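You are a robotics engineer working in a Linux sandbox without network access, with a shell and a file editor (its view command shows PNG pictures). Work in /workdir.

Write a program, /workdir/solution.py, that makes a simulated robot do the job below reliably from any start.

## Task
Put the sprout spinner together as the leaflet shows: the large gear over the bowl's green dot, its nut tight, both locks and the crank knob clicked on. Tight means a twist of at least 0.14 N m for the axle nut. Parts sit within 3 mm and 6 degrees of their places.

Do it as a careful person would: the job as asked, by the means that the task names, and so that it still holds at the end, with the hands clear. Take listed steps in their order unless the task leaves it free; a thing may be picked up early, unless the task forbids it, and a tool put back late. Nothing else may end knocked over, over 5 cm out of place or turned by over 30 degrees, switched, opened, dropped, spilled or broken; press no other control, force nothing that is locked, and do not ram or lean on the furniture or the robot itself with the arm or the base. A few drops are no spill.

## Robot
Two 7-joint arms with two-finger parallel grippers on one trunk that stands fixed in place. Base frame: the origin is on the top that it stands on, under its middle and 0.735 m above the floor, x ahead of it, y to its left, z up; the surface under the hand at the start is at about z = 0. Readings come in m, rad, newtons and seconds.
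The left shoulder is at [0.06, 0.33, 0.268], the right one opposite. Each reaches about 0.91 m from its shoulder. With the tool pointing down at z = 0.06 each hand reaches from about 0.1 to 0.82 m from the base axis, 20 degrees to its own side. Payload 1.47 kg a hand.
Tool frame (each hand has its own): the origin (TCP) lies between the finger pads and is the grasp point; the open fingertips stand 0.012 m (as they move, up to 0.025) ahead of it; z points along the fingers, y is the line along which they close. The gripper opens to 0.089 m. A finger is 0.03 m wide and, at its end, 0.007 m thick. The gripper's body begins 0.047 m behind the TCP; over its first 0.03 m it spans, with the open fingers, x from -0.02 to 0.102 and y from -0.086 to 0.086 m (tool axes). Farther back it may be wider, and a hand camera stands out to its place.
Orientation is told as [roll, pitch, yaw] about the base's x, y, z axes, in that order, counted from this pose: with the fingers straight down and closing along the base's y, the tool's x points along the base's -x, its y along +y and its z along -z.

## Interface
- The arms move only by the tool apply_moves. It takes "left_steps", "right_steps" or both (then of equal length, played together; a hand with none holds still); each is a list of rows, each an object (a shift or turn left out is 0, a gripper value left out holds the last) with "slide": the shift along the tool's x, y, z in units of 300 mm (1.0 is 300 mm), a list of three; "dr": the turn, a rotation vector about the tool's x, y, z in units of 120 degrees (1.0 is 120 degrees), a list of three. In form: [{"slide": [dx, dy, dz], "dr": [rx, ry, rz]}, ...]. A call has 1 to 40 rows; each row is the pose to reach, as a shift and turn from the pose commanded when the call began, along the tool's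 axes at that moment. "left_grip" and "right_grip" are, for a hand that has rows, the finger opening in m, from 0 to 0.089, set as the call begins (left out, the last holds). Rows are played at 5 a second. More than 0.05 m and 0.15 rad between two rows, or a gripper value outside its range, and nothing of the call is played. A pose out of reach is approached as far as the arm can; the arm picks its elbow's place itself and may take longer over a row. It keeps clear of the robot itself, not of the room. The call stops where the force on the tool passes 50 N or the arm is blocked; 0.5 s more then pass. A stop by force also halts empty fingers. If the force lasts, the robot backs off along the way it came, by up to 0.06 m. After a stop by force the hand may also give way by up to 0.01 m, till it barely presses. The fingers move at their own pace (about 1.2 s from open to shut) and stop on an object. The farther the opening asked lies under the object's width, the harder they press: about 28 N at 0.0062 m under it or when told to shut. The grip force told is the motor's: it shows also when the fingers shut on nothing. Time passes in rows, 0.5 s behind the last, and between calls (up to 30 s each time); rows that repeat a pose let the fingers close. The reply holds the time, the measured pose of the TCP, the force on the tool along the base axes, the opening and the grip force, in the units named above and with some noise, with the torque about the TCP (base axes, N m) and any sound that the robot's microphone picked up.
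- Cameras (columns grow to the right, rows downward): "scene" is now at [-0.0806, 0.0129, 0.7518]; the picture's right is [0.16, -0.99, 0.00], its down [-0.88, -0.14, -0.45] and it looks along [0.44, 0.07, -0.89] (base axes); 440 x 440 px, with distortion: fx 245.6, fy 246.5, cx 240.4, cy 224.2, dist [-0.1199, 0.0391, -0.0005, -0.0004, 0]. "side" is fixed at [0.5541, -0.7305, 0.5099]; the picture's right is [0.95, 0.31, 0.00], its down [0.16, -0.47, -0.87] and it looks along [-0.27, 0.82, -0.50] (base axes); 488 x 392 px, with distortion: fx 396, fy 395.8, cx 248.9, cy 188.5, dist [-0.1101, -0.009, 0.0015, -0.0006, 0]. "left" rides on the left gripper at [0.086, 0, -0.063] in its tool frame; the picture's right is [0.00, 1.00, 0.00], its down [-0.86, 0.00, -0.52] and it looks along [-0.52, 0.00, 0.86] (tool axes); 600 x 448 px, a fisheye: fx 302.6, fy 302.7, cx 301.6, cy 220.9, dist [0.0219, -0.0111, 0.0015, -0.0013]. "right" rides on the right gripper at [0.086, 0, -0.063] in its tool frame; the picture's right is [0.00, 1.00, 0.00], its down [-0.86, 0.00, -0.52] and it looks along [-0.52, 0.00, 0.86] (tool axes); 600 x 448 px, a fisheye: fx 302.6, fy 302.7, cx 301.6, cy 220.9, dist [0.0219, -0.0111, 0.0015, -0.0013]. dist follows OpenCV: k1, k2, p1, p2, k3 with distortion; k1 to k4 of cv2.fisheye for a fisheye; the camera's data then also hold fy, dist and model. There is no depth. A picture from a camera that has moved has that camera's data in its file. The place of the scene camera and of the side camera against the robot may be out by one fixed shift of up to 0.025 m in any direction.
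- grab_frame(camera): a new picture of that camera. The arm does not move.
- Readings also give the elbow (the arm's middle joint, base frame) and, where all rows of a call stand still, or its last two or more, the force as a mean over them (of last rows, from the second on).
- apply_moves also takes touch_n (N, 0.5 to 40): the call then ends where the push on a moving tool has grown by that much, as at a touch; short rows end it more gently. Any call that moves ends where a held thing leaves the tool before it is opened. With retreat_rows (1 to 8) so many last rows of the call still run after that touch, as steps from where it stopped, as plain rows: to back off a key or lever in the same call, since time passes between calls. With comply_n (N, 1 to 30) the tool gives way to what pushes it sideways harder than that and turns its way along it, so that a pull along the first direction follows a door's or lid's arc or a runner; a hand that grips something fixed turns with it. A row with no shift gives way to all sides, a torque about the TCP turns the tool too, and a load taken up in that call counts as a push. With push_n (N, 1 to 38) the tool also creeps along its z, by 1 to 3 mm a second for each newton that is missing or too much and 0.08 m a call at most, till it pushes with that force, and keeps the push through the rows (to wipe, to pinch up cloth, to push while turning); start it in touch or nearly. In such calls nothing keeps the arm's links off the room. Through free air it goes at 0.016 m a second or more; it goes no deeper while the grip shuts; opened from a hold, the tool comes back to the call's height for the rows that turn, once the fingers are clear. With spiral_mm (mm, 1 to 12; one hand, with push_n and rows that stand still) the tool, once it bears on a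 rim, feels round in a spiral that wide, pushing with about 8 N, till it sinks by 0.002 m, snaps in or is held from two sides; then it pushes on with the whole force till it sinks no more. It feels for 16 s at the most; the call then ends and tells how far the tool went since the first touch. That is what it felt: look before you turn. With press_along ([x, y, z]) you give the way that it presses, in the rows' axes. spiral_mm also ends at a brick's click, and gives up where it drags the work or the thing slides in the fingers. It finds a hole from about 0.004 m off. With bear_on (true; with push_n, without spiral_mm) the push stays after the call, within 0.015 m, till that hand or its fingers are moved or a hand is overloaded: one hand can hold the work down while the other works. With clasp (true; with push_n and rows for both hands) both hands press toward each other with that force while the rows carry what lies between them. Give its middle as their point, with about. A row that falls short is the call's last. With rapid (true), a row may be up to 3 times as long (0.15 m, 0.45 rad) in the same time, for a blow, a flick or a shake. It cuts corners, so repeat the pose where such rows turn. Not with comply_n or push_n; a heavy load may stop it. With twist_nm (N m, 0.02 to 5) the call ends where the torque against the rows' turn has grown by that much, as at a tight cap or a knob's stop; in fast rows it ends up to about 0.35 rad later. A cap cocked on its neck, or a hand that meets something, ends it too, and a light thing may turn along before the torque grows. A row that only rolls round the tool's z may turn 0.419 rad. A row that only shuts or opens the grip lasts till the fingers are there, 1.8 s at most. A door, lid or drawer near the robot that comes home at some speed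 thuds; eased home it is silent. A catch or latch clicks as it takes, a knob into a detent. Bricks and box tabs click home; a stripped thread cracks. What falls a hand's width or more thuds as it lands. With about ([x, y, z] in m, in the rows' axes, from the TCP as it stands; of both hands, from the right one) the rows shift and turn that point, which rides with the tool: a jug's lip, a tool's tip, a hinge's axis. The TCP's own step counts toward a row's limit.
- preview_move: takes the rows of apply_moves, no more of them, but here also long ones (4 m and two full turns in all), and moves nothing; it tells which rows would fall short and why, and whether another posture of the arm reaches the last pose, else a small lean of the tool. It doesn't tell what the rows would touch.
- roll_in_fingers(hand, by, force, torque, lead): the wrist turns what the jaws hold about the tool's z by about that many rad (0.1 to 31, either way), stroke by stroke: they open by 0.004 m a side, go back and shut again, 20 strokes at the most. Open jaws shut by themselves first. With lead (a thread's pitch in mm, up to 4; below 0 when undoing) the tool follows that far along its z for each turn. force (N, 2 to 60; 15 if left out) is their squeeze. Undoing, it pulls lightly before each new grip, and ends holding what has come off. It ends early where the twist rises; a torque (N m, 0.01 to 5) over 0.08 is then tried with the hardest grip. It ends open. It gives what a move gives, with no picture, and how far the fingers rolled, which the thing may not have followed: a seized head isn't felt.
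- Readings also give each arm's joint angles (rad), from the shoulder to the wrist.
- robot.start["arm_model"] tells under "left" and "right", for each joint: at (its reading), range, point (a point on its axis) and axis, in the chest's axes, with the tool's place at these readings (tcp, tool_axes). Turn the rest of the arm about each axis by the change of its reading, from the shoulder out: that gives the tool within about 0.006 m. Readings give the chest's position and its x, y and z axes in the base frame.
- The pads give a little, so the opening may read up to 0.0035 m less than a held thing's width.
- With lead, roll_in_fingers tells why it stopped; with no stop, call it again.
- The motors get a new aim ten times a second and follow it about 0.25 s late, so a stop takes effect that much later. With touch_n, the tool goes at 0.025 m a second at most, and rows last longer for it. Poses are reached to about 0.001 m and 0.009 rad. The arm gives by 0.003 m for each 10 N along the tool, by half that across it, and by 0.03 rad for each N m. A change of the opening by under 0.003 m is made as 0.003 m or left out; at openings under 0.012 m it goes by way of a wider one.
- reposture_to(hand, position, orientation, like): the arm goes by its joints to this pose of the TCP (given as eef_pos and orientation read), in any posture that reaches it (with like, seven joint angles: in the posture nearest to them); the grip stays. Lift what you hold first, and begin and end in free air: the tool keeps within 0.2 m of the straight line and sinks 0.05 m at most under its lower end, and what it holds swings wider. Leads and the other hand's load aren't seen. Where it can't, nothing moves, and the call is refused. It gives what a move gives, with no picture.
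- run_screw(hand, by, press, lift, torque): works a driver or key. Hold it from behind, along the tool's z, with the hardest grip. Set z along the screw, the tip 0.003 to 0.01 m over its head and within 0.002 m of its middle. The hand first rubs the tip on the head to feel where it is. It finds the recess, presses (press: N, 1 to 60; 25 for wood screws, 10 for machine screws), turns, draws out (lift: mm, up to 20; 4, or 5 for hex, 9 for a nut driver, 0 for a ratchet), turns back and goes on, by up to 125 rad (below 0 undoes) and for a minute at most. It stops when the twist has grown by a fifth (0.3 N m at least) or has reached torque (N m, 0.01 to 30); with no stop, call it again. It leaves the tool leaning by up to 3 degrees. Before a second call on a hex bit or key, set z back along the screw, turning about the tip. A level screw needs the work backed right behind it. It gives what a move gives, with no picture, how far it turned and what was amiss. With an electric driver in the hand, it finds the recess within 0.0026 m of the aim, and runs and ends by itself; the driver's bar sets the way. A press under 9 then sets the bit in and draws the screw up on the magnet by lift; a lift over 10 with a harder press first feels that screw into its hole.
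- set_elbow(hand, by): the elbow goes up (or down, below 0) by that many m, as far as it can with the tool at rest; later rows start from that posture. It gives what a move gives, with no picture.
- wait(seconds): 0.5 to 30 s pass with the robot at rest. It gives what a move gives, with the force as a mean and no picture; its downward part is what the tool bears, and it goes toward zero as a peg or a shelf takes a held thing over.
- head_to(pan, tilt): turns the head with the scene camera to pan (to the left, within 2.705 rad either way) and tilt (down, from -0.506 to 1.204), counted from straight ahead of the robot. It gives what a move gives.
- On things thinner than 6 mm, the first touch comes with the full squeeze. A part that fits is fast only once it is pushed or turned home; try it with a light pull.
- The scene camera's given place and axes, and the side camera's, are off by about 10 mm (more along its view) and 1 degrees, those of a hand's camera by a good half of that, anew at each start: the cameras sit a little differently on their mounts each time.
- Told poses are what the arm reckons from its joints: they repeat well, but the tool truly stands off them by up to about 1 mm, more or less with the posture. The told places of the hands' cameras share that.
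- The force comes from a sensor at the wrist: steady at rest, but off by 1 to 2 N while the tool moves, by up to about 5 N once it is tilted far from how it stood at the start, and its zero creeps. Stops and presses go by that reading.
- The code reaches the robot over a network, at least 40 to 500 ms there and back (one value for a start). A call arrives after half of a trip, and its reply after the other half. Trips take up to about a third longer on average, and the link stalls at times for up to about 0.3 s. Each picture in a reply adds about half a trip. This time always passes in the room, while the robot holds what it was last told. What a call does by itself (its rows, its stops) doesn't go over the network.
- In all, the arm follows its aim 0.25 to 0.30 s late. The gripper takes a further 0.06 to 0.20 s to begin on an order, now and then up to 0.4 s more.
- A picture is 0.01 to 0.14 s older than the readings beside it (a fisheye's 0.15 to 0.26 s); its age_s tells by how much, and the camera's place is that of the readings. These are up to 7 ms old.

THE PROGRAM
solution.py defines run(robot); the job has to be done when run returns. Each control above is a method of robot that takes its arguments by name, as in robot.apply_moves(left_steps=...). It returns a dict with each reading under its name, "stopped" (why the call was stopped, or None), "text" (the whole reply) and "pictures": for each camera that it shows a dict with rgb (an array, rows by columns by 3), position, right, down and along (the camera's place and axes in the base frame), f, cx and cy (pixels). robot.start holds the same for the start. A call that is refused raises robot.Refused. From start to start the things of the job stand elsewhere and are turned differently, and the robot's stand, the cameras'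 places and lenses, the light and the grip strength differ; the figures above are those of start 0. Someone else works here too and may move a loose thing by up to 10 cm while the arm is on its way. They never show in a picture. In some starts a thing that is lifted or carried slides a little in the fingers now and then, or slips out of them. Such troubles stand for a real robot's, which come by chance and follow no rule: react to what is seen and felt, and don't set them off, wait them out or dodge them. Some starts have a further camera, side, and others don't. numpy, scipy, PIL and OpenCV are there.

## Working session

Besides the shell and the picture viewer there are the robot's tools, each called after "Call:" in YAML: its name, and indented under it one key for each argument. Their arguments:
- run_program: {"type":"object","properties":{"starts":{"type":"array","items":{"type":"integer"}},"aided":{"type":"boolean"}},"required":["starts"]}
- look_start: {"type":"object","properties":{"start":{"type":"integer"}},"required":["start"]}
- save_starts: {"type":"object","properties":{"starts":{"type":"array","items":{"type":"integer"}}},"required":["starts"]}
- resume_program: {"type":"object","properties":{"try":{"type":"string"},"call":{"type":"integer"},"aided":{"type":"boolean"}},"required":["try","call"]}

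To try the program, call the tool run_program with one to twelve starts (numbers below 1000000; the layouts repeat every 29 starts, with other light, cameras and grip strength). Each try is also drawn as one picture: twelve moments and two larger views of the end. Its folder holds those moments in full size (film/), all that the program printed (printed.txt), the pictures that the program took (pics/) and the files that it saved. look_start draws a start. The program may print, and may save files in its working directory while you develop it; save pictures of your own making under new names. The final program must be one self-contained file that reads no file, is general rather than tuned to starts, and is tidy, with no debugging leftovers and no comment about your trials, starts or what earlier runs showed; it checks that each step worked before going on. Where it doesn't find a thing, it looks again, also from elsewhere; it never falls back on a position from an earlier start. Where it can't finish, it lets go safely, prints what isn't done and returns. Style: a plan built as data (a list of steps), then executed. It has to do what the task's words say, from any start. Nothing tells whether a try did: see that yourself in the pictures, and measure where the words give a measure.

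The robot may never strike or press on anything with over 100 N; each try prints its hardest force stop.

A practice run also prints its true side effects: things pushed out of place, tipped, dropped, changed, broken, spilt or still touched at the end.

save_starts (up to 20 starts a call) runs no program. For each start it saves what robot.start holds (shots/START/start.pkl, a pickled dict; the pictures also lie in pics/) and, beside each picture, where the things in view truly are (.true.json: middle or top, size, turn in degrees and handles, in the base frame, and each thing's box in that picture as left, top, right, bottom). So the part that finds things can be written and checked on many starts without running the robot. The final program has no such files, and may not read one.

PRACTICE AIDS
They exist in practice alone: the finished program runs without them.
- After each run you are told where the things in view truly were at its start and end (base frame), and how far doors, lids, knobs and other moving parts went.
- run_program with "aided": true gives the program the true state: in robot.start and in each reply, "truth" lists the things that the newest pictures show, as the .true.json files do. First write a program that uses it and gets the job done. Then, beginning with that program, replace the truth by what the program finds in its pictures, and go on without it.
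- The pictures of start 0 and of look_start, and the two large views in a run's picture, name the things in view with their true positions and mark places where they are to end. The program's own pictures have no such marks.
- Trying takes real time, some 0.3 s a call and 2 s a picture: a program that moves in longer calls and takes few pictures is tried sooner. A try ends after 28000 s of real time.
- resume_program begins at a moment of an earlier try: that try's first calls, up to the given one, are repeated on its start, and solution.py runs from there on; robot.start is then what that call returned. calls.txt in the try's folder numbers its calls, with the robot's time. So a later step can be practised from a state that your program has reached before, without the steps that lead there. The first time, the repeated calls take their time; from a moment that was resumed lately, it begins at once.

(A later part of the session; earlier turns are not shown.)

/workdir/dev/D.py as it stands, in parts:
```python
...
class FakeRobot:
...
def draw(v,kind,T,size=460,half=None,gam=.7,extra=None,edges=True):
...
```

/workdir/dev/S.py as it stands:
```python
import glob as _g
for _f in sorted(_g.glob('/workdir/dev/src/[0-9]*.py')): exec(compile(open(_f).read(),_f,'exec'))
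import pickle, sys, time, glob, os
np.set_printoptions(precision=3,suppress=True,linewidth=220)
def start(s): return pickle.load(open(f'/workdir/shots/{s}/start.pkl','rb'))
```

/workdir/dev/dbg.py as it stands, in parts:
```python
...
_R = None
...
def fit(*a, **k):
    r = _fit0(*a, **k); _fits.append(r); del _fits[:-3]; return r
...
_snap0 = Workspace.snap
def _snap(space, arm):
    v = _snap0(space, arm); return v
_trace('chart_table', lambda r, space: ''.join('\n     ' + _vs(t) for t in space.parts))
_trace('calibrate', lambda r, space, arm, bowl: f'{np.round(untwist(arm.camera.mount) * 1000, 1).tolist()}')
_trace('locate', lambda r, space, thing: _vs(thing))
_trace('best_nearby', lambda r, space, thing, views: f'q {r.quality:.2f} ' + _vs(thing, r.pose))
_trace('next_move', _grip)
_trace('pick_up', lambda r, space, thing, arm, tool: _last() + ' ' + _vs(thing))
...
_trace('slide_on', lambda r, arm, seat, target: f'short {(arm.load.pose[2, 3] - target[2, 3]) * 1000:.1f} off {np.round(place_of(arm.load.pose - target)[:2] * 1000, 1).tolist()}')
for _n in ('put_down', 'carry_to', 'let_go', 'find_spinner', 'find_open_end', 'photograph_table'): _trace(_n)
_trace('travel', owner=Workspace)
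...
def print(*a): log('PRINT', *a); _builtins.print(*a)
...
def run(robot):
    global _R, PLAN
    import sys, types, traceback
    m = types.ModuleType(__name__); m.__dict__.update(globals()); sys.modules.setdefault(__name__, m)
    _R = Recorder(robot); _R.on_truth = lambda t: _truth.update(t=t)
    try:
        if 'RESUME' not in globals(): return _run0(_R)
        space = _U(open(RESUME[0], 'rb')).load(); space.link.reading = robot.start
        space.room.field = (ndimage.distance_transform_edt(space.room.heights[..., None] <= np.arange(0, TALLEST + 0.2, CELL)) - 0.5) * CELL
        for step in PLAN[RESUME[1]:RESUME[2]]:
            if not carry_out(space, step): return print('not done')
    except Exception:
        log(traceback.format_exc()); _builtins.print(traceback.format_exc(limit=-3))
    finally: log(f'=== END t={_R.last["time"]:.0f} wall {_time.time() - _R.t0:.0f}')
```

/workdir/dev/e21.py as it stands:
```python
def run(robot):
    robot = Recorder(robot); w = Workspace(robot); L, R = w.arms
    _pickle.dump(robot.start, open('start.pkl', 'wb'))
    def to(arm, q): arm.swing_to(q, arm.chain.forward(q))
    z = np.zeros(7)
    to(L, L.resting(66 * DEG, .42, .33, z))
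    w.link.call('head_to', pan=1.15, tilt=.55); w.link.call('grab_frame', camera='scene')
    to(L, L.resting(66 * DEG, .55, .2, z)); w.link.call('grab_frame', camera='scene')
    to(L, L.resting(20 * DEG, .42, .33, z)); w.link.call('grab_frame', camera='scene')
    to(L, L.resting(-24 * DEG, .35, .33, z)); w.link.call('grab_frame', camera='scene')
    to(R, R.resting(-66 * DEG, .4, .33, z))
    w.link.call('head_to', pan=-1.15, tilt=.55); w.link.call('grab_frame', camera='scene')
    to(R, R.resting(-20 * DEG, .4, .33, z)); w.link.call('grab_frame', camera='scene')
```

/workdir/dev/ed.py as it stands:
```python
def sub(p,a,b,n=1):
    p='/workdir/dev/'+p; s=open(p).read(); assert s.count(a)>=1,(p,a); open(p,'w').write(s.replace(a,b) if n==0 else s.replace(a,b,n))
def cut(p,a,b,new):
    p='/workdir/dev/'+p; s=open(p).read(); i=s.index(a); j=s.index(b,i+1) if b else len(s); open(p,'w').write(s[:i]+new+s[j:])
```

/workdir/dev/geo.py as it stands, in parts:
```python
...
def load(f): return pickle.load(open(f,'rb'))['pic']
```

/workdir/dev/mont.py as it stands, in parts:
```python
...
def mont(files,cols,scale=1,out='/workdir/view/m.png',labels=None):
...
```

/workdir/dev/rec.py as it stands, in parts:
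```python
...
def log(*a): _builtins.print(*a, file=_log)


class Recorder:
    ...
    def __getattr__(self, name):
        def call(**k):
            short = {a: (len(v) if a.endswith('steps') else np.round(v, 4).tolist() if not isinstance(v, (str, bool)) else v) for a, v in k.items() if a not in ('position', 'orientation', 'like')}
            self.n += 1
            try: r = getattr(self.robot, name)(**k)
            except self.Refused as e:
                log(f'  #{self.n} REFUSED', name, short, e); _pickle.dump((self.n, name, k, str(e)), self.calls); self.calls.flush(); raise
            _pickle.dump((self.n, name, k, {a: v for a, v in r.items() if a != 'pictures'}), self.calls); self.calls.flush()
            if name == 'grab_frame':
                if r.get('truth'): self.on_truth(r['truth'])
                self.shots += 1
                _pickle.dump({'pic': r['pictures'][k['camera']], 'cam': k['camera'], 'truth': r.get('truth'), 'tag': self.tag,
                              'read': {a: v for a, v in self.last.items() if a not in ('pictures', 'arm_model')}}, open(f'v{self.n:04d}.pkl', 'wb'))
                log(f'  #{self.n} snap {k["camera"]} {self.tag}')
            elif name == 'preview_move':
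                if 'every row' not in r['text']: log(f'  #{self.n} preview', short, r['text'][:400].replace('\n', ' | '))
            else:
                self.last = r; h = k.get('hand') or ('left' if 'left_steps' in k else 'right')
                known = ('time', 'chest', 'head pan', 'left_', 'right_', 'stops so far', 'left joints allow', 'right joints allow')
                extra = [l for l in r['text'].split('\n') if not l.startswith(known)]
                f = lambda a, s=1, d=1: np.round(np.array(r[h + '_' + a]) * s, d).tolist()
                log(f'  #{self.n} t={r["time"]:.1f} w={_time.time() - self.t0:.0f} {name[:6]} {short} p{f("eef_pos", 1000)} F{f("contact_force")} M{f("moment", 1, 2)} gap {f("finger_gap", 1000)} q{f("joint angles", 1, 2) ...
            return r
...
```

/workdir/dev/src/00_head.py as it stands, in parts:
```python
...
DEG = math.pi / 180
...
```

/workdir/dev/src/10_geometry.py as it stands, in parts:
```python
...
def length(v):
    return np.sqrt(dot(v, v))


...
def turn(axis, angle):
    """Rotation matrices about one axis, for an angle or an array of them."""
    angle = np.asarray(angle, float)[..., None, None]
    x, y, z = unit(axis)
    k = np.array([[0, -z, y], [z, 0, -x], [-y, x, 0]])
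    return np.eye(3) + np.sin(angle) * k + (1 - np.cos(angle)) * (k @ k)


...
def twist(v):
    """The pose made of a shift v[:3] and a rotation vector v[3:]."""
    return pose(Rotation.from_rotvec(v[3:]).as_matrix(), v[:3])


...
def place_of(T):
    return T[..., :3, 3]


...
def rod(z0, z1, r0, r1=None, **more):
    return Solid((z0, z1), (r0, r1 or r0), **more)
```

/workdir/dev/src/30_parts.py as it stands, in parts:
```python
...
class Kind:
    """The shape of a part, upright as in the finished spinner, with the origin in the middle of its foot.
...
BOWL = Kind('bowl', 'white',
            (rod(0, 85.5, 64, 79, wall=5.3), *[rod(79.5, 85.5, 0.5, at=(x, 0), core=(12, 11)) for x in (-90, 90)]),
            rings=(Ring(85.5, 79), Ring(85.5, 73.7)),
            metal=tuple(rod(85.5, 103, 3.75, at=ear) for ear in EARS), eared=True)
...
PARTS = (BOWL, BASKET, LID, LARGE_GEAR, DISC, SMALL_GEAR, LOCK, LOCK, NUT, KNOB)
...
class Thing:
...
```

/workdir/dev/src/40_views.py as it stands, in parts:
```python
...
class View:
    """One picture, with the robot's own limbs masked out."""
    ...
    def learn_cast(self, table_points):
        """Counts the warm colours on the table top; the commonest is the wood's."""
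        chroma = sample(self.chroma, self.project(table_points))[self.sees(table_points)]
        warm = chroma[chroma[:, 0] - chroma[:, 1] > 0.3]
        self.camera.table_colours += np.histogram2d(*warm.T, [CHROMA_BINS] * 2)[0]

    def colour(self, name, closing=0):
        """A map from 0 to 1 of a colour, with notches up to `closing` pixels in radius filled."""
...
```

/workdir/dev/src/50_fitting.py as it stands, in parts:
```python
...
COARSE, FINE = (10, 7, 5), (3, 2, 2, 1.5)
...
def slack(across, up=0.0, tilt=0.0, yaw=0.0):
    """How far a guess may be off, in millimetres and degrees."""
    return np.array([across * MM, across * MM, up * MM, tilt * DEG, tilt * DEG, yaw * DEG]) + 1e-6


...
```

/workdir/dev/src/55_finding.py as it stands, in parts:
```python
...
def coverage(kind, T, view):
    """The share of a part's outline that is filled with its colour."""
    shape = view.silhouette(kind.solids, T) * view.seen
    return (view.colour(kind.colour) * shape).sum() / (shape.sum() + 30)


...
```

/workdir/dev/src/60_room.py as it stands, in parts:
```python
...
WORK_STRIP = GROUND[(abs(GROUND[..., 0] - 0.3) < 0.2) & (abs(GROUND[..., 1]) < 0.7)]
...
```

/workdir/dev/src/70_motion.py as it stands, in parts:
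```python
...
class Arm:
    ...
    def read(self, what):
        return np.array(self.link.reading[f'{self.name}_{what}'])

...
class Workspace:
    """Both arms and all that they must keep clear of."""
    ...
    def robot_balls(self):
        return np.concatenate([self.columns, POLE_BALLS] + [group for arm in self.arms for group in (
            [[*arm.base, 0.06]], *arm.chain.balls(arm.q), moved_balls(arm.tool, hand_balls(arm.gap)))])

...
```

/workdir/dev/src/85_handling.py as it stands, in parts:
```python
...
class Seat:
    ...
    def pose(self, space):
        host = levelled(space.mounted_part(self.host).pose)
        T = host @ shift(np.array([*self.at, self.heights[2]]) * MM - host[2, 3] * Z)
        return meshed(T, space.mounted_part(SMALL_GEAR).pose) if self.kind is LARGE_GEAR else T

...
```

Call:
run_program:
  starts: [0,1,3,4,7,12]
  aided: true

```text
start 0: the program ran to its end; ended at 515 s after 282 calls; force stops 0; side effects: none; picture: runs/021_start0/film.png
truly, at the start (base frame, m): spinner bowl middle [0.293, 0.073, 0.052], turned -105.0 degrees; spinner basket middle [0.29, 0.355, 0.04], turned 76.0 degrees; drive disc middle [0.438, 0.525, 0.033], turned -84.0 degrees; spinner lid middle [0.385, -0.193, 0.024], turned -92.0 degrees; small gear middle [0.304, 0.23, 0.01], turned 129.0 degrees; large gear middle [0.198, -0.144, 0.021], turned -102.0 degrees; lid lock middle [0.165, 0.459, 0.01], turned -115.0 degrees; lid lock middle [0.212, -0.284, 0.02], turned 116.0 degrees; axle nut middle [0.326, -0.377, 0.013], turned -43.0 degrees; black crank knob middle [0.208, -0.236, 0.02], turned -7.0 degrees; spinner parts board middle [0.34, 0.4, 0.005], turned -90.0 degrees; sprout spinner leaflet middle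 [0.615, 0.069, 0.133], turned -91.0 degrees; spinner parts board middle [0.325, -0.211, 0.005], turned -92.0 degrees
truly, at the end (base frame, m): spinner bowl middle [0.263, 0.078, 0.052], turned -105.0 degrees; spinner basket middle [0.38, 0.35, 0.04], turned -13.0 degrees; drive disc middle [0.438, 0.525, 0.033], turned -84.0 degrees; spinner lid middle [0.385, -0.193, 0.024], turned -92.0 degrees; small gear middle [0.304, 0.23, 0.01], turned 129.0 degrees; large gear middle [0.198, -0.144, 0.021], turned -102.0 degrees; lid lock middle [0.165, 0.459, 0.01], turned -115.0 degrees; lid lock middle [0.212, -0.284, 0.02], turned 116.0 degrees; axle nut middle [0.326, -0.377, 0.013], turned -43.0 degrees; black crank knob middle [0.208, -0.236, 0.02], turned -7.0 degrees; spinner parts board middle [0.34, 0.4, 0.005], turned -90.0 degrees; sprout spinner leaflet middle [0.615, 0.069, 0.133], turned -91.0 degrees; spinner parts board middle [0.325, -0.211, 0.005], turned -92.0 degrees; napkin middle [0.281, -0.494, 0.022], its own corners [[0.389, -0.496, 0.006], [0.291, -0.458, 0.001], [0.171, -0.468, 0.001], [0.261, -0.552, 0.001]], 16% lying open
basket onto the centre pin: the basket stops 5 mm short of its seat
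basket onto the centre pin: the basket stops 6 mm short of its seat
basket onto the centre pin: the basket met something above its seat
basket onto the centre pin: the basket stops 6 mm short of its seat
basket onto the centre pin: the basket stops 5 mm short of its seat
Not done: basket onto the centre pin; drive disc onto the basket; lid on, its axle over the green dot; click the first lock on; click the second lock on; small gear onto the shaft; large gear onto the axle; screw the nut tight; find the crank pin; click the knob onto the crank pin

start 1: the program ran to its end; ended at 273 s after 181 calls; force stops 0; side effects: none; picture: runs/021_start1/film.png
truly, at the start (base frame, m): spinner bowl middle [0.292, -0.126, 0.052], turned -89.0 degrees; spinner basket middle [0.222, 0.097, 0.04], turned -12.0 degrees; drive disc middle [0.463, 0.287, 0.033], turned -40.0 degrees; spinner lid middle [0.489, -0.428, 0.024], turned -171.0 degrees; small gear middle [0.336, 0.05, 0.01], turned -148.0 degrees; large gear middle [0.236, -0.296, 0.021], turned 68.0 degrees; lid lock middle [0.346, 0.299, 0.02], turned -11.0 degrees; lid lock middle [0.296, -0.586, 0.01], turned 60.0 degrees; axle nut middle [0.22, -0.383, 0.023], turned 100.0 degrees; black crank knob middle [0.283, -0.414, 0.02], turned 147.0 degrees; sprout spinner leaflet middle [0.619, -0.103, 0.133], turned -93.0 degrees; spinner parts board middle [0.344, 0.2, 0.005], turned -90.0 degrees; spinner parts board middle [0.337, -0.409, 0.005], turned -93.0 degrees
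truly, at the end (base frame, m): spinner bowl middle [0.292, -0.126, 0.052], turned -89.0 degrees; spinner basket middle [0.292, -0.125, 0.04], turned -58.0 degrees; drive disc middle [0.463, 0.287, 0.033], turned -40.0 degrees; spinner lid middle [0.489, -0.428, 0.024], turned -171.0 degrees; small gear middle [0.336, 0.05, 0.01], turned -148.0 degrees; large gear middle [0.236, -0.296, 0.021], turned 68.0 degrees; lid lock middle [0.346, 0.299, 0.02], turned -11.0 degrees; lid lock middle [0.296, -0.586, 0.01], turned 60.0 degrees; axle nut middle [0.22, -0.383, 0.023], turned 100.0 degrees; black crank knob middle [0.283, -0.414, 0.02], turned 147.0 degrees; spinner parts board middle [0.337, -0.409, 0.005], turned -93.0 degrees; spinner parts board middle [0.344, 0.2, 0.005], turned -90.0 degrees; napkin middle [0.282, -0.694, 0.022], its own corners [[0.389, -0.696, 0.006], [0.292, -0.658, 0.001], [0.171, -0.668, 0.001], [0.261, -0.752, 0.001]], 16% lying open; sprout spinner leaflet middle [0.619, -0.103, 0.133], turned -93.0 degrees
basket onto the centre pin: the basket does not sit in its place
basket onto the centre pin: the basket is not where it was seen
basket onto the centre pin: the basket is not in sight
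basket onto the centre pin: the basket is not in sight
basket onto the centre pin: the basket is not in sight
Not done: basket onto the centre pin; drive disc onto the basket; lid on, its axle over the green dot; click the first lock on; click the second lock on; small gear onto the shaft; large gear onto the axle; screw the nut tight; find the crank pin; click the knob onto the crank pin

start 3: the program ran to its end; ended at 307 s after 178 calls; force stops 0; side effects: none; picture: runs/021_start3/film.png
truly, at the start (base frame, m): spinner bowl middle [0.348, -0.209, 0.052], turned -74.0 degrees; spinner basket middle [0.197, 0.078, 0.04], turned 69.0 degrees; drive disc middle [0.378, 0.291, 0.032], turned -101.0 degrees; spinner lid middle [0.427, -0.571, 0.024], turned -8.0 degrees; small gear middle [0.149, 0.209, 0.017], turned 42.0 degrees; large gear middle [0.205, -0.404, 0.019], turned 151.0 degrees; lid lock middle [0.485, 0.13, 0.01], turned -48.0 degrees; lid lock middle [0.275, -0.712, 0.01], turned 65.0 degrees; axle nut middle [0.19, -0.296, 0.013], turned -47.0 degrees; black crank knob middle [0.19, -0.556, 0.019], turned -41.0 degrees; spinner parts board middle [0.32, 0.137, 0.005], turned -81.0 degrees; sprout spinner leaflet middle [0.61, -0.232, 0.133], turned -87.0 degrees; spinner parts board middle [0.322, -0.544, 0.005], turned -90.0 degrees
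truly, at the end (base frame, m): spinner bowl middle [0.348, -0.209, 0.052], turned -74.0 degrees; spinner basket middle [0.349, -0.209, 0.04], turned -18.0 degrees; drive disc middle [0.378, 0.291, 0.032], turned -101.0 degrees; spinner lid middle [0.427, -0.571, 0.024], turned -8.0 degrees; small gear middle [0.149, 0.209, 0.017], turned 41.0 degrees; large gear middle [0.205, -0.404, 0.019], turned 151.0 degrees; lid lock middle [0.485, 0.13, 0.01], turned -48.0 degrees; lid lock middle [0.275, -0.712, 0.01], turned 65.0 degrees; axle nut middle [0.19, -0.296, 0.013], turned -47.0 degrees; black crank knob middle [0.19, -0.556, 0.019], turned -41.0 degrees; spinner parts board middle [0.322, -0.544, 0.005], turned -90.0 degrees; napkin middle [0.282, -0.794, 0.022], its own corners [[0.389, -0.796, 0.006], [0.292, -0.758, 0.001], [0.171, -0.768, 0.001], [0.261, -0.852, 0.001]], 16% lying open
basket onto the centre pin: the basket does not show at its seat
basket onto the centre pin: the basket is not in sight
basket onto the centre pin: the basket is not in sight
basket onto the centre pin: the basket is not in sight
basket onto the centre pin: the basket is not in sight
Not done: basket onto the centre pin; drive disc onto the basket; lid on, its axle over the green dot; click the first lock on; click the second lock on; small gear onto the shaft; large gear onto the axle; screw the nut tight; find the crank pin; click the knob onto the crank pin

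start 4: the program ran to its end; ended at 493 s after 264 calls; force stops 1, the hardest at 50 N; side effects: none; picture: runs/021_start4/film.png
truly, at the start (base frame, m): spinner bowl middle [0.294, -0.213, 0.052], turned -86.0 degrees; spinner basket middle [0.22, 0.033, 0.04], turned 180.0 degrees; drive disc middle [0.215, 0.229, 0.03], turned -75.0 degrees; spinner lid middle [0.421, -0.586, 0.024], turned -62.0 degrees; small gear middle [0.444, -0.011, 0.02], turned -109.0 degrees; large gear middle [0.143, -0.463, 0.016], turned -109.0 degrees; lid lock middle [0.368, 0.032, 0.02], turned 28.0 degrees; lid lock middle [0.21, -0.589, 0.02], turned -103.0 degrees; axle nut middle [0.461, -0.328, 0.013], turned -105.0 degrees; black crank knob middle [0.344, -0.412, 0.019], turned -135.0 degrees; spinner parts board middle [0.323, 0.074, 0.005], turned -88.0 degrees; sprout spinner leaflet middle [0.622, -0.194, 0.133], turned -92.0 degrees; spinner parts board middle [0.324, -0.5, 0.005], turned -92.0 degrees
truly, at the end (base frame, m): spinner bowl middle [0.294, -0.213, 0.052], turned -86.0 degrees; spinner basket middle [0.22, 0.033, 0.04], turned 180.0 degrees; drive disc middle [0.215, 0.229, 0.03], turned -75.0 degrees; spinner lid middle [0.421, -0.586, 0.024], turned -62.0 degrees; small gear middle [0.444, -0.011, 0.02], turned -109.0 degrees; large gear middle [0.143, -0.463, 0.016], turned -109.0 degrees; lid lock middle [0.368, 0.032, 0.02], turned 28.0 degrees; lid lock middle [0.21, -0.589, 0.02], turned -103.0 degrees; axle nut middle [0.461, -0.328, 0.013], turned -105.0 degrees; black crank knob middle [0.344, -0.412, 0.019], turned -135.0 degrees; sprout spinner leaflet middle [0.632, -0.193, 0.133], turned -94.0 degrees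; spinner parts board middle [0.323, 0.074, 0.005], turned -88.0 degrees; spinner parts board middle [0.324, -0.5, 0.005], turned -92.0 degrees
find the bowl and its green dot: the bowl is not where it was seen
find the bowl and its green dot: the bowl is not where it was seen
find the bowl and its green dot: the bowl is not where it was seen
find the bowl and its green dot: the bowl is not where it was seen
find the bowl and its green dot: the bowl is not where it was seen
Not done: find the bowl and its green dot; basket onto the centre pin; drive disc onto the basket; lid on, its axle over the green dot; click the first lock on; click the second lock on; small gear onto the shaft; large gear onto the axle; screw the nut tight; find the crank pin; click the knob onto the crank pin

start 7: the program ran to its end; ended at 167 s after 114 calls; force stops 0; side effects: none; picture: runs/021_start7/film.png
truly, at the start (base frame, m): spinner bowl middle [0.346, -0.099, 0.052], turned -75.0 degrees; spinner basket middle [0.164, 0.156, 0.037], turned 6.0 degrees; drive disc middle [0.451, 0.232, 0.033], turned -12.0 degrees; spinner lid middle [0.45, -0.429, 0.024], turned 8.0 degrees; small gear middle [0.373, 0.056, 0.015], turned 57.0 degrees; large gear middle [0.154, -0.562, 0.018], turned 31.0 degrees; lid lock middle [0.222, 0.257, 0.02], turned 178.0 degrees; lid lock middle [0.224, -0.41, 0.02], turned 174.0 degrees; axle nut middle [0.415, -0.261, 0.013], turned 135.0 degrees; black crank knob middle [0.157, -0.241, 0.01], turned -85.0 degrees; sprout spinner leaflet middle [0.622, -0.081, 0.133], turned -93.0 degrees; spinner parts board middle [0.34, 0.2, 0.005], turned -90.0 degrees; spinner parts board middle [0.304, -0.45, 0.005], turned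 -81.0 degrees
truly, at the end (base frame, m): spinner bowl middle [0.294, -0.079, 0.052], turned -76.0 degrees; spinner basket middle [0.164, 0.156, 0.037], turned 6.0 degrees; drive disc middle [0.451, 0.232, 0.033], turned -12.0 degrees; spinner lid middle [0.45, -0.429, 0.024], turned 8.0 degrees; small gear middle [0.373, 0.056, 0.015], turned 57.0 degrees; large gear middle [0.154, -0.562, 0.018], turned 31.0 degrees; lid lock middle [0.222, 0.257, 0.02], turned 178.0 degrees; lid lock middle [0.224, -0.41, 0.02], turned 174.0 degrees; axle nut middle [0.415, -0.261, 0.013], turned 135.0 degrees; black crank knob middle [0.157, -0.241, 0.01], turned -85.0 degrees; sprout spinner leaflet middle [0.622, -0.081, 0.133], turned -93.0 degrees; spinner parts board middle [0.34, 0.2, 0.005], turned -90.0 degrees; spinner parts board middle [0.304, -0.45, 0.005], turned -81.0 degrees
calibrate the hand cameras: the right camera does not show the bowl where it was
calibrate the hand cameras: the left camera does not show the bowl where it was
calibrate the hand cameras: the left camera does not show the bowl where it was
calibrate the hand cameras: the left camera does not show the bowl where it was
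calibrate the hand cameras: the left camera does not show the bowl where it was
Not done: calibrate the hand cameras; find the bowl and its green dot; basket onto the centre pin; drive disc onto the basket; lid on, its axle over the green dot; click the first lock on; click the second lock on; small gear onto the shaft; large gear onto the axle; screw the nut tight; find the crank pin; click the knob onto the crank pin

start 12: the program ran to its end; ended at 364 s after 260 calls; force stops 0; side effects: none; picture: runs/021_start12/film.png
truly, at the start (base frame, m): spinner bowl middle [0.291, 0.311, 0.052], turned -90.0 degrees; spinner basket middle [0.186, 0.525, 0.04], turned -147.0 degrees; drive disc middle [0.437, 0.724, 0.033], turned 1.0 degrees; spinner lid middle [0.4, 0.0, 0.024], turned -90.0 degrees; small gear middle [0.181, 0.665, 0.02], turned 135.0 degrees; large gear middle [0.448, 0.154, 0.011], turned 4.0 degrees; lid lock middle [0.321, 0.552, 0.02], turned -31.0 degrees; lid lock middle [0.227, -0.165, 0.009], turned -179.0 degrees; axle nut middle [0.159, 0.09, 0.013], turned 7.0 degrees; black crank knob middle [0.355, -0.138, 0.019], turned 96.0 degrees; spinner parts board middle [0.34, -0.02, 0.005], turned -90.0 degrees; sprout spinner leaflet middle [0.618, 0.314, 0.133], turned -91.0 degrees; spinner parts board middle [0.31, 0.597, 0.005], turned -81.0 degrees
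truly, at the end (base frame, m): spinner bowl middle [0.291, 0.311, 0.052], turned -90.0 degrees; spinner basket middle [0.291, 0.311, 0.04], turned 151.0 degrees; drive disc middle [0.437, 0.724, 0.033], turned 1.0 degrees; spinner lid middle [0.4, 0.0, 0.024], turned -90.0 degrees; small gear middle [0.181, 0.665, 0.02], turned 135.0 degrees; large gear middle [0.448, 0.154, 0.011], turned 4.0 degrees; lid lock middle [0.321, 0.552, 0.02], turned -31.0 degrees; lid lock middle [0.227, -0.165, 0.009], turned -179.0 degrees; axle nut middle [0.159, 0.09, 0.013], turned 7.0 degrees; black crank knob middle [0.355, -0.138, 0.019], turned 96.0 degrees; spinner parts board middle [0.34, -0.02, 0.005], turned -90.0 degrees; napkin middle [0.281, -0.294, 0.022], its own corners [[0.389, -0.296, 0.006], [0.291, -0.258, 0.001], [0.171, -0.268, 0.001], [0.261, -0.352, 0.001]], 16% lying open; sprout spinner leaflet middle [0.618, 0.314, 0.133], turned -91.0 degrees; spinner parts board middle [0.31, 0.597, 0.005], turned -81.0 degrees
find the bowl and its green dot: the green dot does not show on either side of the bowl
find the bowl and its green dot: the green dot does not show on either side of the bowl
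find the bowl and its green dot: the green dot does not show on either side of the bowl
basket onto the centre pin: the basket does not sit in its place
basket onto the centre pin: the basket is no longer where it was
basket onto the centre pin: the basket is not where it was seen
basket onto the centre pin: the basket is not in sight
basket onto the centre pin: the basket is not in sight
Not done: basket onto the centre pin; drive disc onto the basket; lid on, its axle over the green dot; click the first lock on; click the second lock on; small gear onto the shaft; large gear onto the axle; screw the nut tight; find the crank pin; click the knob onto the crank pin
```

```bash
cd /workdir/runs/021_start4; grep -v "^  #.*snap" log.txt | grep -n -i "stop\|trouble\|STEP\|calibrate cpu\|best_nearby cpu" | cut -c1-330 | head -30
```

```text
1:=== STEP 0 look over the table call 0 t=0
2:  #1 t=1.4 w=2 apply_ {'left_steps': 1, 'left_grip': 0.0888} p[316.2, 50.1, 375.1] F[0.1, -0.1, -0.1] M[0.01, 0.01, 0.0] gap 88.8 q[0.74, -0.32, 0.08, 1.94, 0.02, 1.52, -2.34]
3:  #2 t=2.6 w=3 apply_ {'right_steps': 1, 'right_grip': 0.0888} p[371.5, -276.0, 357.2] F[0.1, -0.1, 0.0] M[0.02, 0.01, 0.0] gap 88.8 q[1.3, -0.83, -0.69, 2.13, -0.49, 1.69, -2.42]
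31:=== STEP 1 calibrate the hand cameras call 21 t=31
46:< calibrate cpu 0.6 [7.6, 8.5, -6.6, 2.6, 5.1, -0.3]
61:< calibrate cpu 0.7 [0.7, 0.9, 1.0, 4.8, -15.2, 24.6]
74:=== STEP 2 find the bowl and its green dot call 57 t=99
78:< best_nearby cpu 0.2 q 0.26 bowl mid[297.5, -201.7, 50.4] tilt 5.1 yaw -4.8 ERR[3.5, 11.3, -1.6] ttilt 0 tyaw -86.0
82:< best_nearby cpu 0.4 q 0.12 bowl mid[295.8, -218.0, 57.0] tilt 1.3 yaw 92.1 ERR[1.8, -5.0, 5.0] ttilt 0 tyaw -86.0
88:< best_nearby cpu 0.1 q 0.36 bowl mid[299.2, -208.6, 56.8] tilt 1.3 yaw 93.3 ERR[5.2, 4.4, 4.8] ttilt 0 tyaw -86.0
94:< best_nearby cpu 0.2 q 0.23 bowl mid[298.3, -209.6, 56.2] tilt 2.9 yaw 94.8 ERR[4.3, 3.4, 4.2] ttilt 0 tyaw -86.0
100:< best_nearby cpu 0.2 q 0.23 bowl mid[306.4, -209.4, 51.4] tilt 10.6 yaw 112.9 ERR[12.4, 3.6, -0.6] ttilt 0 tyaw -86.0
106:< best_nearby cpu 0.3 q 0.18 bowl mid[294.2, -212.8, 58.6] tilt 0.1 yaw 95.2 ERR[0.2, 0.2, 6.6] ttilt 0 tyaw -86.0
107:< locate TROUBLE the bowl is not where it was seen
138:< best_nearby cpu 0.3 q 0.08 bowl mid[202.4, 196.8, 50.2] tilt 37.1 yaw 179.6 ERR[-91.6, 409.8, -1.8] ttilt 0 tyaw -86.0
145:< best_nearby cpu 0.5 q 0.09 bowl mid[218.5, 190.4, 52.8] tilt 0.0 yaw 33.9 ERR[-75.5, 403.4, 0.8] ttilt 0 tyaw -86.0
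151:< best_nearby cpu 0.3 q 0.11 bowl mid[210.9, 200.5, 52.8] tilt 0.0 yaw 13.3 ERR[-83.1, 413.5, 0.8] ttilt 0 tyaw -86.0
157:< best_nearby cpu 0.5 q 0.08 bowl mid[217.8, 198.2, 52.8] tilt 0.0 yaw 26.6 ERR[-76.2, 411.2, 0.8] ttilt 0 tyaw -86.0
163:< best_nearby cpu 0.3 q 0.09 bowl mid[197.4, 203.6, 46.3] tilt 36.1 yaw 94.5 ERR[-96.6, 416.6, -5.7] ttilt 0 tyaw -86.0
169:< best_nearby cpu 0.5 q 0.08 bowl mid[220.9, 190.2, 54.0] tilt 2.4 yaw 35.1 ERR[-73.1, 403.2, 2.0] ttilt 0 tyaw -86.0
170:< locate TROUBLE the bowl is not where it was seen
173:< travel TROUBLE the right arm has no free way
203:< best_nearby cpu 0.2 q 0.10 bowl mid[623.2, -8.5, 42.7] tilt 0.0 yaw 42.3 ERR[329.2, 204.5, -9.3] ttilt 0 tyaw -86.0
210:< best_nearby cpu 0.5 q 0.10 bowl mid[591.1, -17.8, 42.8] tilt 0.0 yaw 20.6 ERR[297.1, 195.2, -9.2] ttilt 0 tyaw -86.0
216:< best_nearby cpu 0.3 q 0.13 bowl mid[566.4, -46.0, 42.8] tilt 0.0 yaw -1.7 ERR[272.4, 167.0, -9.2] ttilt 0 tyaw -86.0
223:< best_nearby cpu 0.5 q 0.12 bowl mid[567.0, -62.0, 42.7] tilt 0.0 yaw 41.3 ERR[273.0, 151.0, -9.3] ttilt 0 tyaw -86.0
229:< best_nearby cpu 0.2 q 0.11 bowl mid[583.6, -13.2, 50.1] tilt 5.7 yaw 52.7 ERR[289.6, 199.8, -1.9] ttilt 0 tyaw -86.0
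236:< best_nearby cpu 0.4 q 0.11 bowl mid[591.7, -17.3, 42.8] tilt 0.0 yaw 17.7 ERR[297.7, 195.7, -9.2] ttilt 0 tyaw -86.0
237:< locate TROUBLE the bowl is not where it was seen
268:< best_nearby cpu 0.2 q 0.10 bowl mid[271.7, -752.5, 42.8] tilt 0.0 yaw 152.0 ERR[-22.3, -539.5, -9.2] ttilt 0 tyaw -86.0
```

View /workdir/runs/021_start4/film.png

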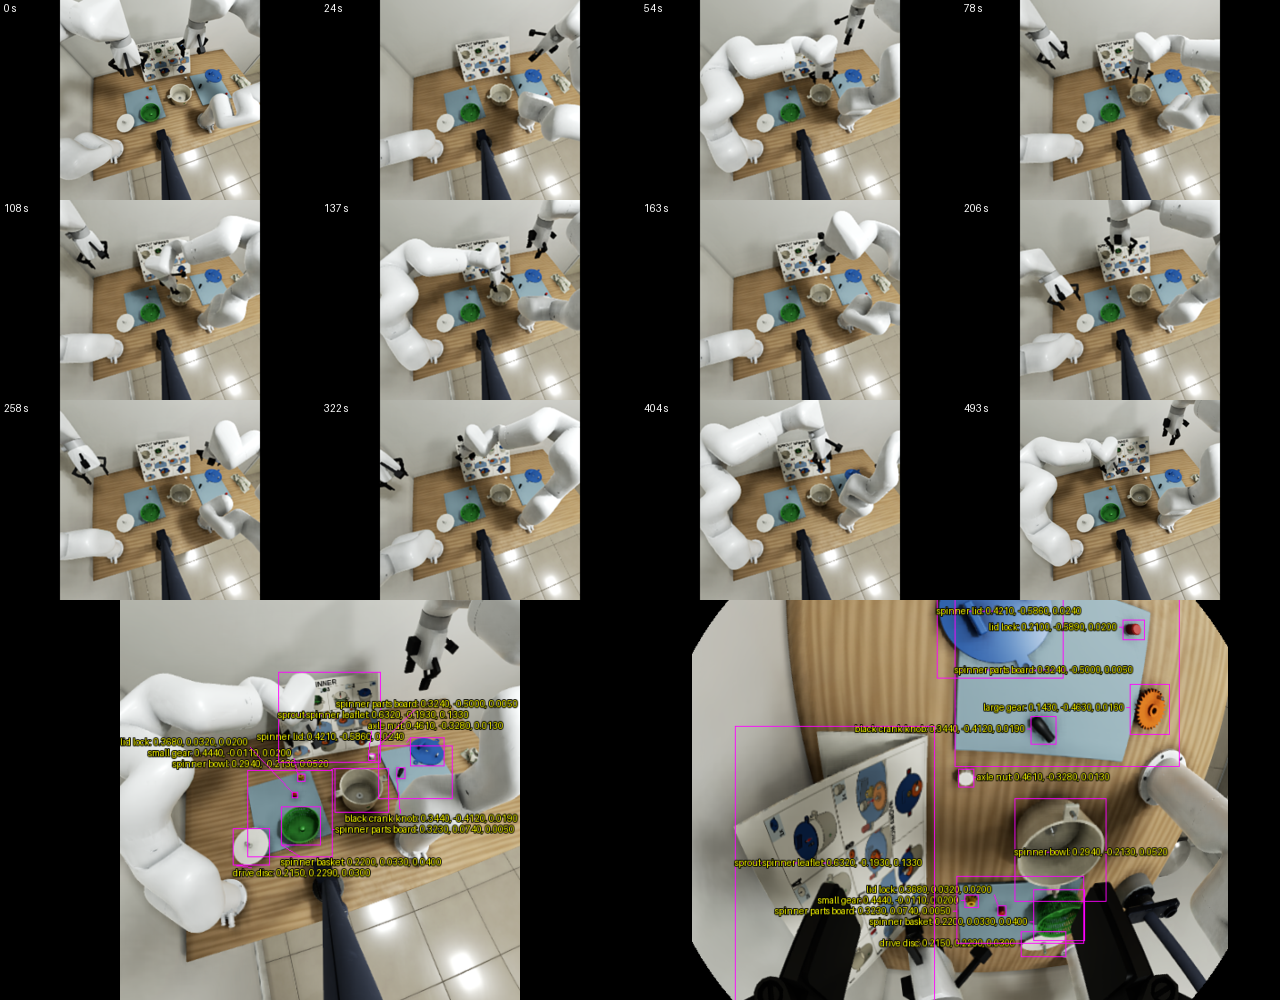

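```bash
cd /workdir/dev; cat D.py | head -60; cat mont.py; ls ../runs/021_start4 | grep -v "^v0" | head -20
```

```text
from S import *
from mont import mont
RUNS={int(d.split('start')[-1]):d for d in sorted(glob.glob('/workdir/runs/017_*')+glob.glob('/workdir/runs/020_*')+glob.glob('/workdir/runs/021_*')+glob.glob('/workdir/runs/022_*')) if os.path.exists(d+'/truth.pkl')}
class FakeRobot:
    Refused=Exception
    def __init__(s,st): s.start=st
class Run:
    def __init__(s,n):
        d=s.dir=RUNS[n] if isinstance(n,int) else '/workdir/runs/'+n; s.n=n; s.st=pickle.load(open(d+'/start.pkl','rb'))
        s.truth=pickle.load(open(d+'/truth.pkl','rb')) if os.path.exists(d+'/truth.pkl') else None
        s.w=w=Workspace(FakeRobot(s.st)); s.cams={a.name:a.camera for a in w.arms}; s.arms={a.name:a for a in w.arms}
        s.first={k:View(p,s.cams.get(k) or Camera(),w.robot_balls()) for k,p in s.st['pictures'].items()}
        for v in s.first.values(): v.learn_cast(WORK_STRIP)
        s.raw={int(f[-8:-4]):pickle.load(open(f,'rb')) for f in sorted(glob.glob(d+'/v*.pkl'))}; s.cache={}
        s.survey=s.views('survey')
        for v in s.survey: v.learn_cast(WORK_STRIP)
    def view(s,k):
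        if k not in s.cache:
            x=s.raw[k]; s.w.link.reading=x['read']; v=View(x['pic'],s.cams.get(x['cam']) or Camera(),s.w.robot_balls())
            v.truth,v.tag,v.cam,v.k,v.tool=x['truth'],x['tag'],x['cam'],k,s.arms[x['cam']].tool if x['cam'] in s.arms else None; s.cache[k]=v
        return s.cache[k]
    def views(s,tag,cam=None): return [s.view(k) for k,x in s.raw.items() if x['tag'].startswith(tag) and cam in (None,x['cam'])]
    def tags(s): return list(dict.fromkeys(x['tag'] for x in s.raw.values()))
    def true(s,name): return s.truth[name]
def bgr(v): return np.ascontiguousarray(v.rgb[:,:,::-1])
def show_room(r,k=2):
    im=cv2.applyColorMap(np.uint8(np.clip(r.heights/.35,0,1)*255),cv2.COLORMAP_VIRIDIS); im[r.table]=(120,160,200)
    return cv2.resize(im[::-1,::-1][:110],None,fx=k,fy=k,interpolation=cv2.INTER_NEAREST)
def draw(v,kind,T,size=460,half=None,gam=.7,extra=None,edges=True):
    c=v.project(carry(T,kind.middle)); half=half or max(kind.extent*v.scale(carry(T,kind.middle))*1.25,20); k=size/2/half
    M=np.array([[k,0,size/2-k*c[0]],[0,k,size/2-k*c[1]]])
    im=cv2.warpAffine(v.rgb[:,:,::-1],M,(size,size),flags=cv2.INTER_CUBIC).astype(np.float32)
    im=np.ascontiguousarray((255*np.clip(im/max(np.percentile(im,99.5),1),0,1)**gam).astype(np.uint8))
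    e=Edges(kind,T,v,2)
    if len(e.points) and edges:
        e.search(2)
        for p,m,o in zip(e.uv,e.match,e.outer):
            q=M@np.r_[p,1]; cv2.circle(im,tuple(int(x*16) for x in q),20,(0,255,0) if m>.3 else (255,0,255),-1,cv2.LINE_AA,4)
    for s in kind.metal*edges:
        for p in v.project(carry(T,s.rims[0].reshape(-1,3))):
            q=M@np.r_[p,1]; cv2.circle(im,tuple(int(x*16) for x in q),12,(255,255,0),-1,cv2.LINE_AA,4)
    if extra: cv2.putText(im,extra,(3,size-6),0,.42,(0,255,255),1,cv2.LINE_AA)
    return im
def tpose(t,kind):
    c=np.array(t['centre']); return pose(turn(Z,t['yaw']*DEG),[c[0],c[1],t['foot_top_z'][0]])
def calibrate(r,verbose=False):
    T=tpose(r.true('spinner bowl')[0],BOWL); out={}
    for h in r.cams:
        vs=r.views('calib',h)+[v for v in r.survey if v.cam==h]; r.cams[h].mount=pose()
        f=fit(BOWL,T,vs,np.array([5*MM,5*MM,1e-5,1e-5,1e-5,.05]),(16,12,8,6,5,3,2,2,1.5),camera=r.cams[h]); out[h]=f
        if verbose: print(r.n,h,len(vs),'err',((place_of(f.pose)-place_of(T))*1000).round(1),round((yaw_of(f.pose)-yaw_of(T))/DEG,1),'mount',(untwist(r.cams[h].mount)*1000).round(1),'q',round(f.quality,2))
    return out
def calibrated(n):
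    r=Run(n); f=f'/tmp/cal_{n}.pkl'
    if not os.path.exists(f): calibrate(r); pickle.dump({h:c.mount for h,c in r.cams.items()},open(f,'wb'))
    for h,m in pickle.load(open(f,'rb')).items(): r.cams[h].mount=m
    for v in r.cache.values(): v.mask_robot()
    return r
import cv2,numpy as np,sys
def mont(files,cols,scale=1,out='/workdir/view/m.png',labels=None):
    ims=[cv2.imread(f) if isinstance(f,str) else f for f in files]
    ims=[cv2.resize(i,None,fx=scale,fy=scale,interpolation=cv2.INTER_CUBIC if scale>1 else cv2.INTER_AREA) for i in ims]
    h=max(i.shape[0] for i in ims); w=max(i.shape[1] for i in ims)
    rows=(len(ims)+cols-1)//cols
    M=np.zeros((rows*h,cols*w,3),np.uint8)
    for k,i in enumerate(ims):
        i=i.copy()
        if labels: cv2.putText(i,str(labels[k]),(3,14),0,0.5,(0,255,255),1,cv2.LINE_AA)
        M[k//cols*h:k//cols*h+i.shape[0],k%cols*w:k%cols*w+i.shape[1]]=i
    cv2.imwrite(out,M)
if __name__=='__main__':
    import os
    mont(sys.argv[4:],int(sys.argv[1]),float(sys.argv[2]),sys.argv[3],labels=['/'.join(f.split('/')[-3:]) for f in sys.argv[4:]])
calls.pkl
calls.txt
film
film.png
log.txt
pics
printed.txt
solution.py
```

```bash
cd /workdir/dev; ls ../shots | tr '\n' ' '; cat > E.py <<'E'
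"""Replay of runs made with dbg.py."""
from D import *
import re as _re
BY={k.name:k for k in PARTS}
TN={'bowl': 'spinner bowl', 'basket': 'spinner basket', 'drive disc': 'drive disc', 'lid': 'spinner lid', 'small gear': 'small gear','large gear': 'large gear', 'lock': 'lid lock', 'nut': 'axle nut', 'knob': 'black crank knob'}
class Try:
    def __init__(s,name):
        d=s.dir=glob.glob('/workdir/runs/'+name.replace('_','_start'))[0]; s.name=name
        s.st=pickle.load(open(d+'/start.pkl' if os.path.exists(d+'/start.pkl') else f'/workdir/shots/{name.split("_")[1]}/start.pkl','rb'))
        s.w=w=Workspace(FakeRobot(s.st)); s.arms={a.name:a for a in w.arms}; s.log=open(d+'/log.txt').read(); s.cache={}
        s.calls=[(int(n),c,t.strip()) for n,c,t in _re.findall(r'#(\d+) snap (\w+) ?(.*)',s.log)]
        for h,a in s.arms.items(): View(s.st['pictures'][h],a.camera,w.start_balls).learn_cast(WORK_STRIP)
        for h,m in _re.findall(r'> calibrate (?:bowl )?(\w+)(?:(?!> calibrate).)*?< calibrate cpu \S+ (\[.*?\])',s.log,_re.S): s.arms[h].camera.mount=twist(np.array(eval(m))/1000)
        s.survey=s.views('photograph_table')[:5]
        for v in s.survey: v.learn_cast(WORK_STRIP)
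        w.overview=s.survey
    def view(s,k):
        if k not in s.cache:
            x=pickle.load(open(f'{s.dir}/v{k:04d}.pkl','rb')); s.w.link.reading=x['read']; a=s.arms[x['cam']]; v=View(x['pic'],a.camera,s.w.robot_balls())
            v.truth,v.tag,v.cam,v.k,v.tool,v.state=x['truth'],x['tag'],x['cam'],k,a.tool,x.get('state'); s.cache[k]=v
        return s.cache[k]
    def views(s,tag,cam=None): return [s.view(k) for k,c,t in s.calls if t.startswith(tag) and cam in (None,c)]
    def restore(s,v):
        """Puts the workspace into the state that it had when the view was taken."""
        st=v.state; w=s.w; w.parts=[Thing(BY[k],T) for k,T in st['parts']]; w.mounted=[w.parts[i] for i in st['mounted']]
        w.boards=[Thing(Kind('board','board',(rod(0,10,.5,core=c),)),T) for c,T in st['boards']]
        w.link.reading=pickle.load(open(f'{s.dir}/v{v.k:04d}.pkl','rb'))['read']
        for a,(i,h) in zip(w.arms,st['loads']): a.load,a.hold=(w.parts[i] if i is not None else None),h
        return w
def true_of(v,kind,near=np.zeros(3)):
    c=[t for t in v.truth or [] if t['name']==TN[kind.name]]; return min(c,key=lambda t:length(t['centre']-near)) if c else None
def true_pose(v,kind,near=np.zeros(3)):
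    t=true_of(v,kind,near); return pose(turn(Z,t['yaw']*DEG),[*t['centre'][:2],t['foot_top_z'][0]])
def cmap(v,name): return cv2.cvtColor(np.uint8(255*v.colour(name)*(.5+.5*v.seen)),cv2.COLOR_GRAY2BGR)
E
python - <<'E'
from ed import *
sub('rec.py',"'tag': self.tag,","'tag': self.tag, 'state': self.state(),")
sub('dbg.py',"""def _snap(space, arm):
    v = _snap0(space, arm); return v
""","""def _snap(space, arm):
    _R.state = lambda: {'parts': [(t.kind.name, t.pose) for t in space.parts], 'mounted': [space.parts.index(t) for t in space.mounted],
                        'boards': [(b.kind.solids[0].core, b.pose) for b in space.boards],
                        'loads': [(space.parts.index(a.load) if a.load else None, a.hold) for a in space.arms]}
    return _snap0(space, arm)
Workspace.snap = _snap
""")
sub('dbg.py',"    try:\n        if 'RESUME'","    _pickle.dump(robot.start, open('start.pkl', 'wb'))\n    try:\n        if 'RESUME'")
E
cat > t50.py <<'E'
from E import *
ims=[]
for name in ('021_4','021_12','021_0'):
    r=Try(name); vs=r.views('locate')[:2]
    for v in vs:
        T=true_pose(v,BOWL); f=fit(BOWL,T,[v],slack(2,0,0,5),(5,*FINE)); print(name,v.k,v.cam,round(f.quality,2),round(f.share_seen,2),round(coverage(BOWL,T,v),2),(place_of(f.pose-T)*1000).round(1),v.camera.cast)
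        ims+=[draw(v,BOWL,f.pose,size=320),cv2.resize(cmap(v,'white'),(320,240))]
mont(ims,4)
E
python t50.py
```

```text
0 1 10 11 12 13 14 15 16 17 18 19 2 20 21 22 23 24 25 26 27 28 3 4 5 6 7 8 9 021_4 59 right 0.1 0.95 0.94 [-0.6 -0.1  0. ] [ 0.04 -0.14]
021_4 62 right 0.09 1.0 0.88 [-0.9  1.7  0. ] [ 0.04 -0.14]
021_12 55 right 0.66 0.93 0.94 [0.7 0.8 0. ] [ 0.02 -0.08]
021_12 60 right 0.5 0.81 0.78 [-0.   0.3  0. ] [ 0.02 -0.08]
021_0 54 right 0.28 0.94 0.88 [-0.2  0.1 -0. ] [-0.04 -0.06]
021_0 57 right 0.08 0.98 0.86 [-0.1  1.2  0. ] [-0.04 -0.06]
```

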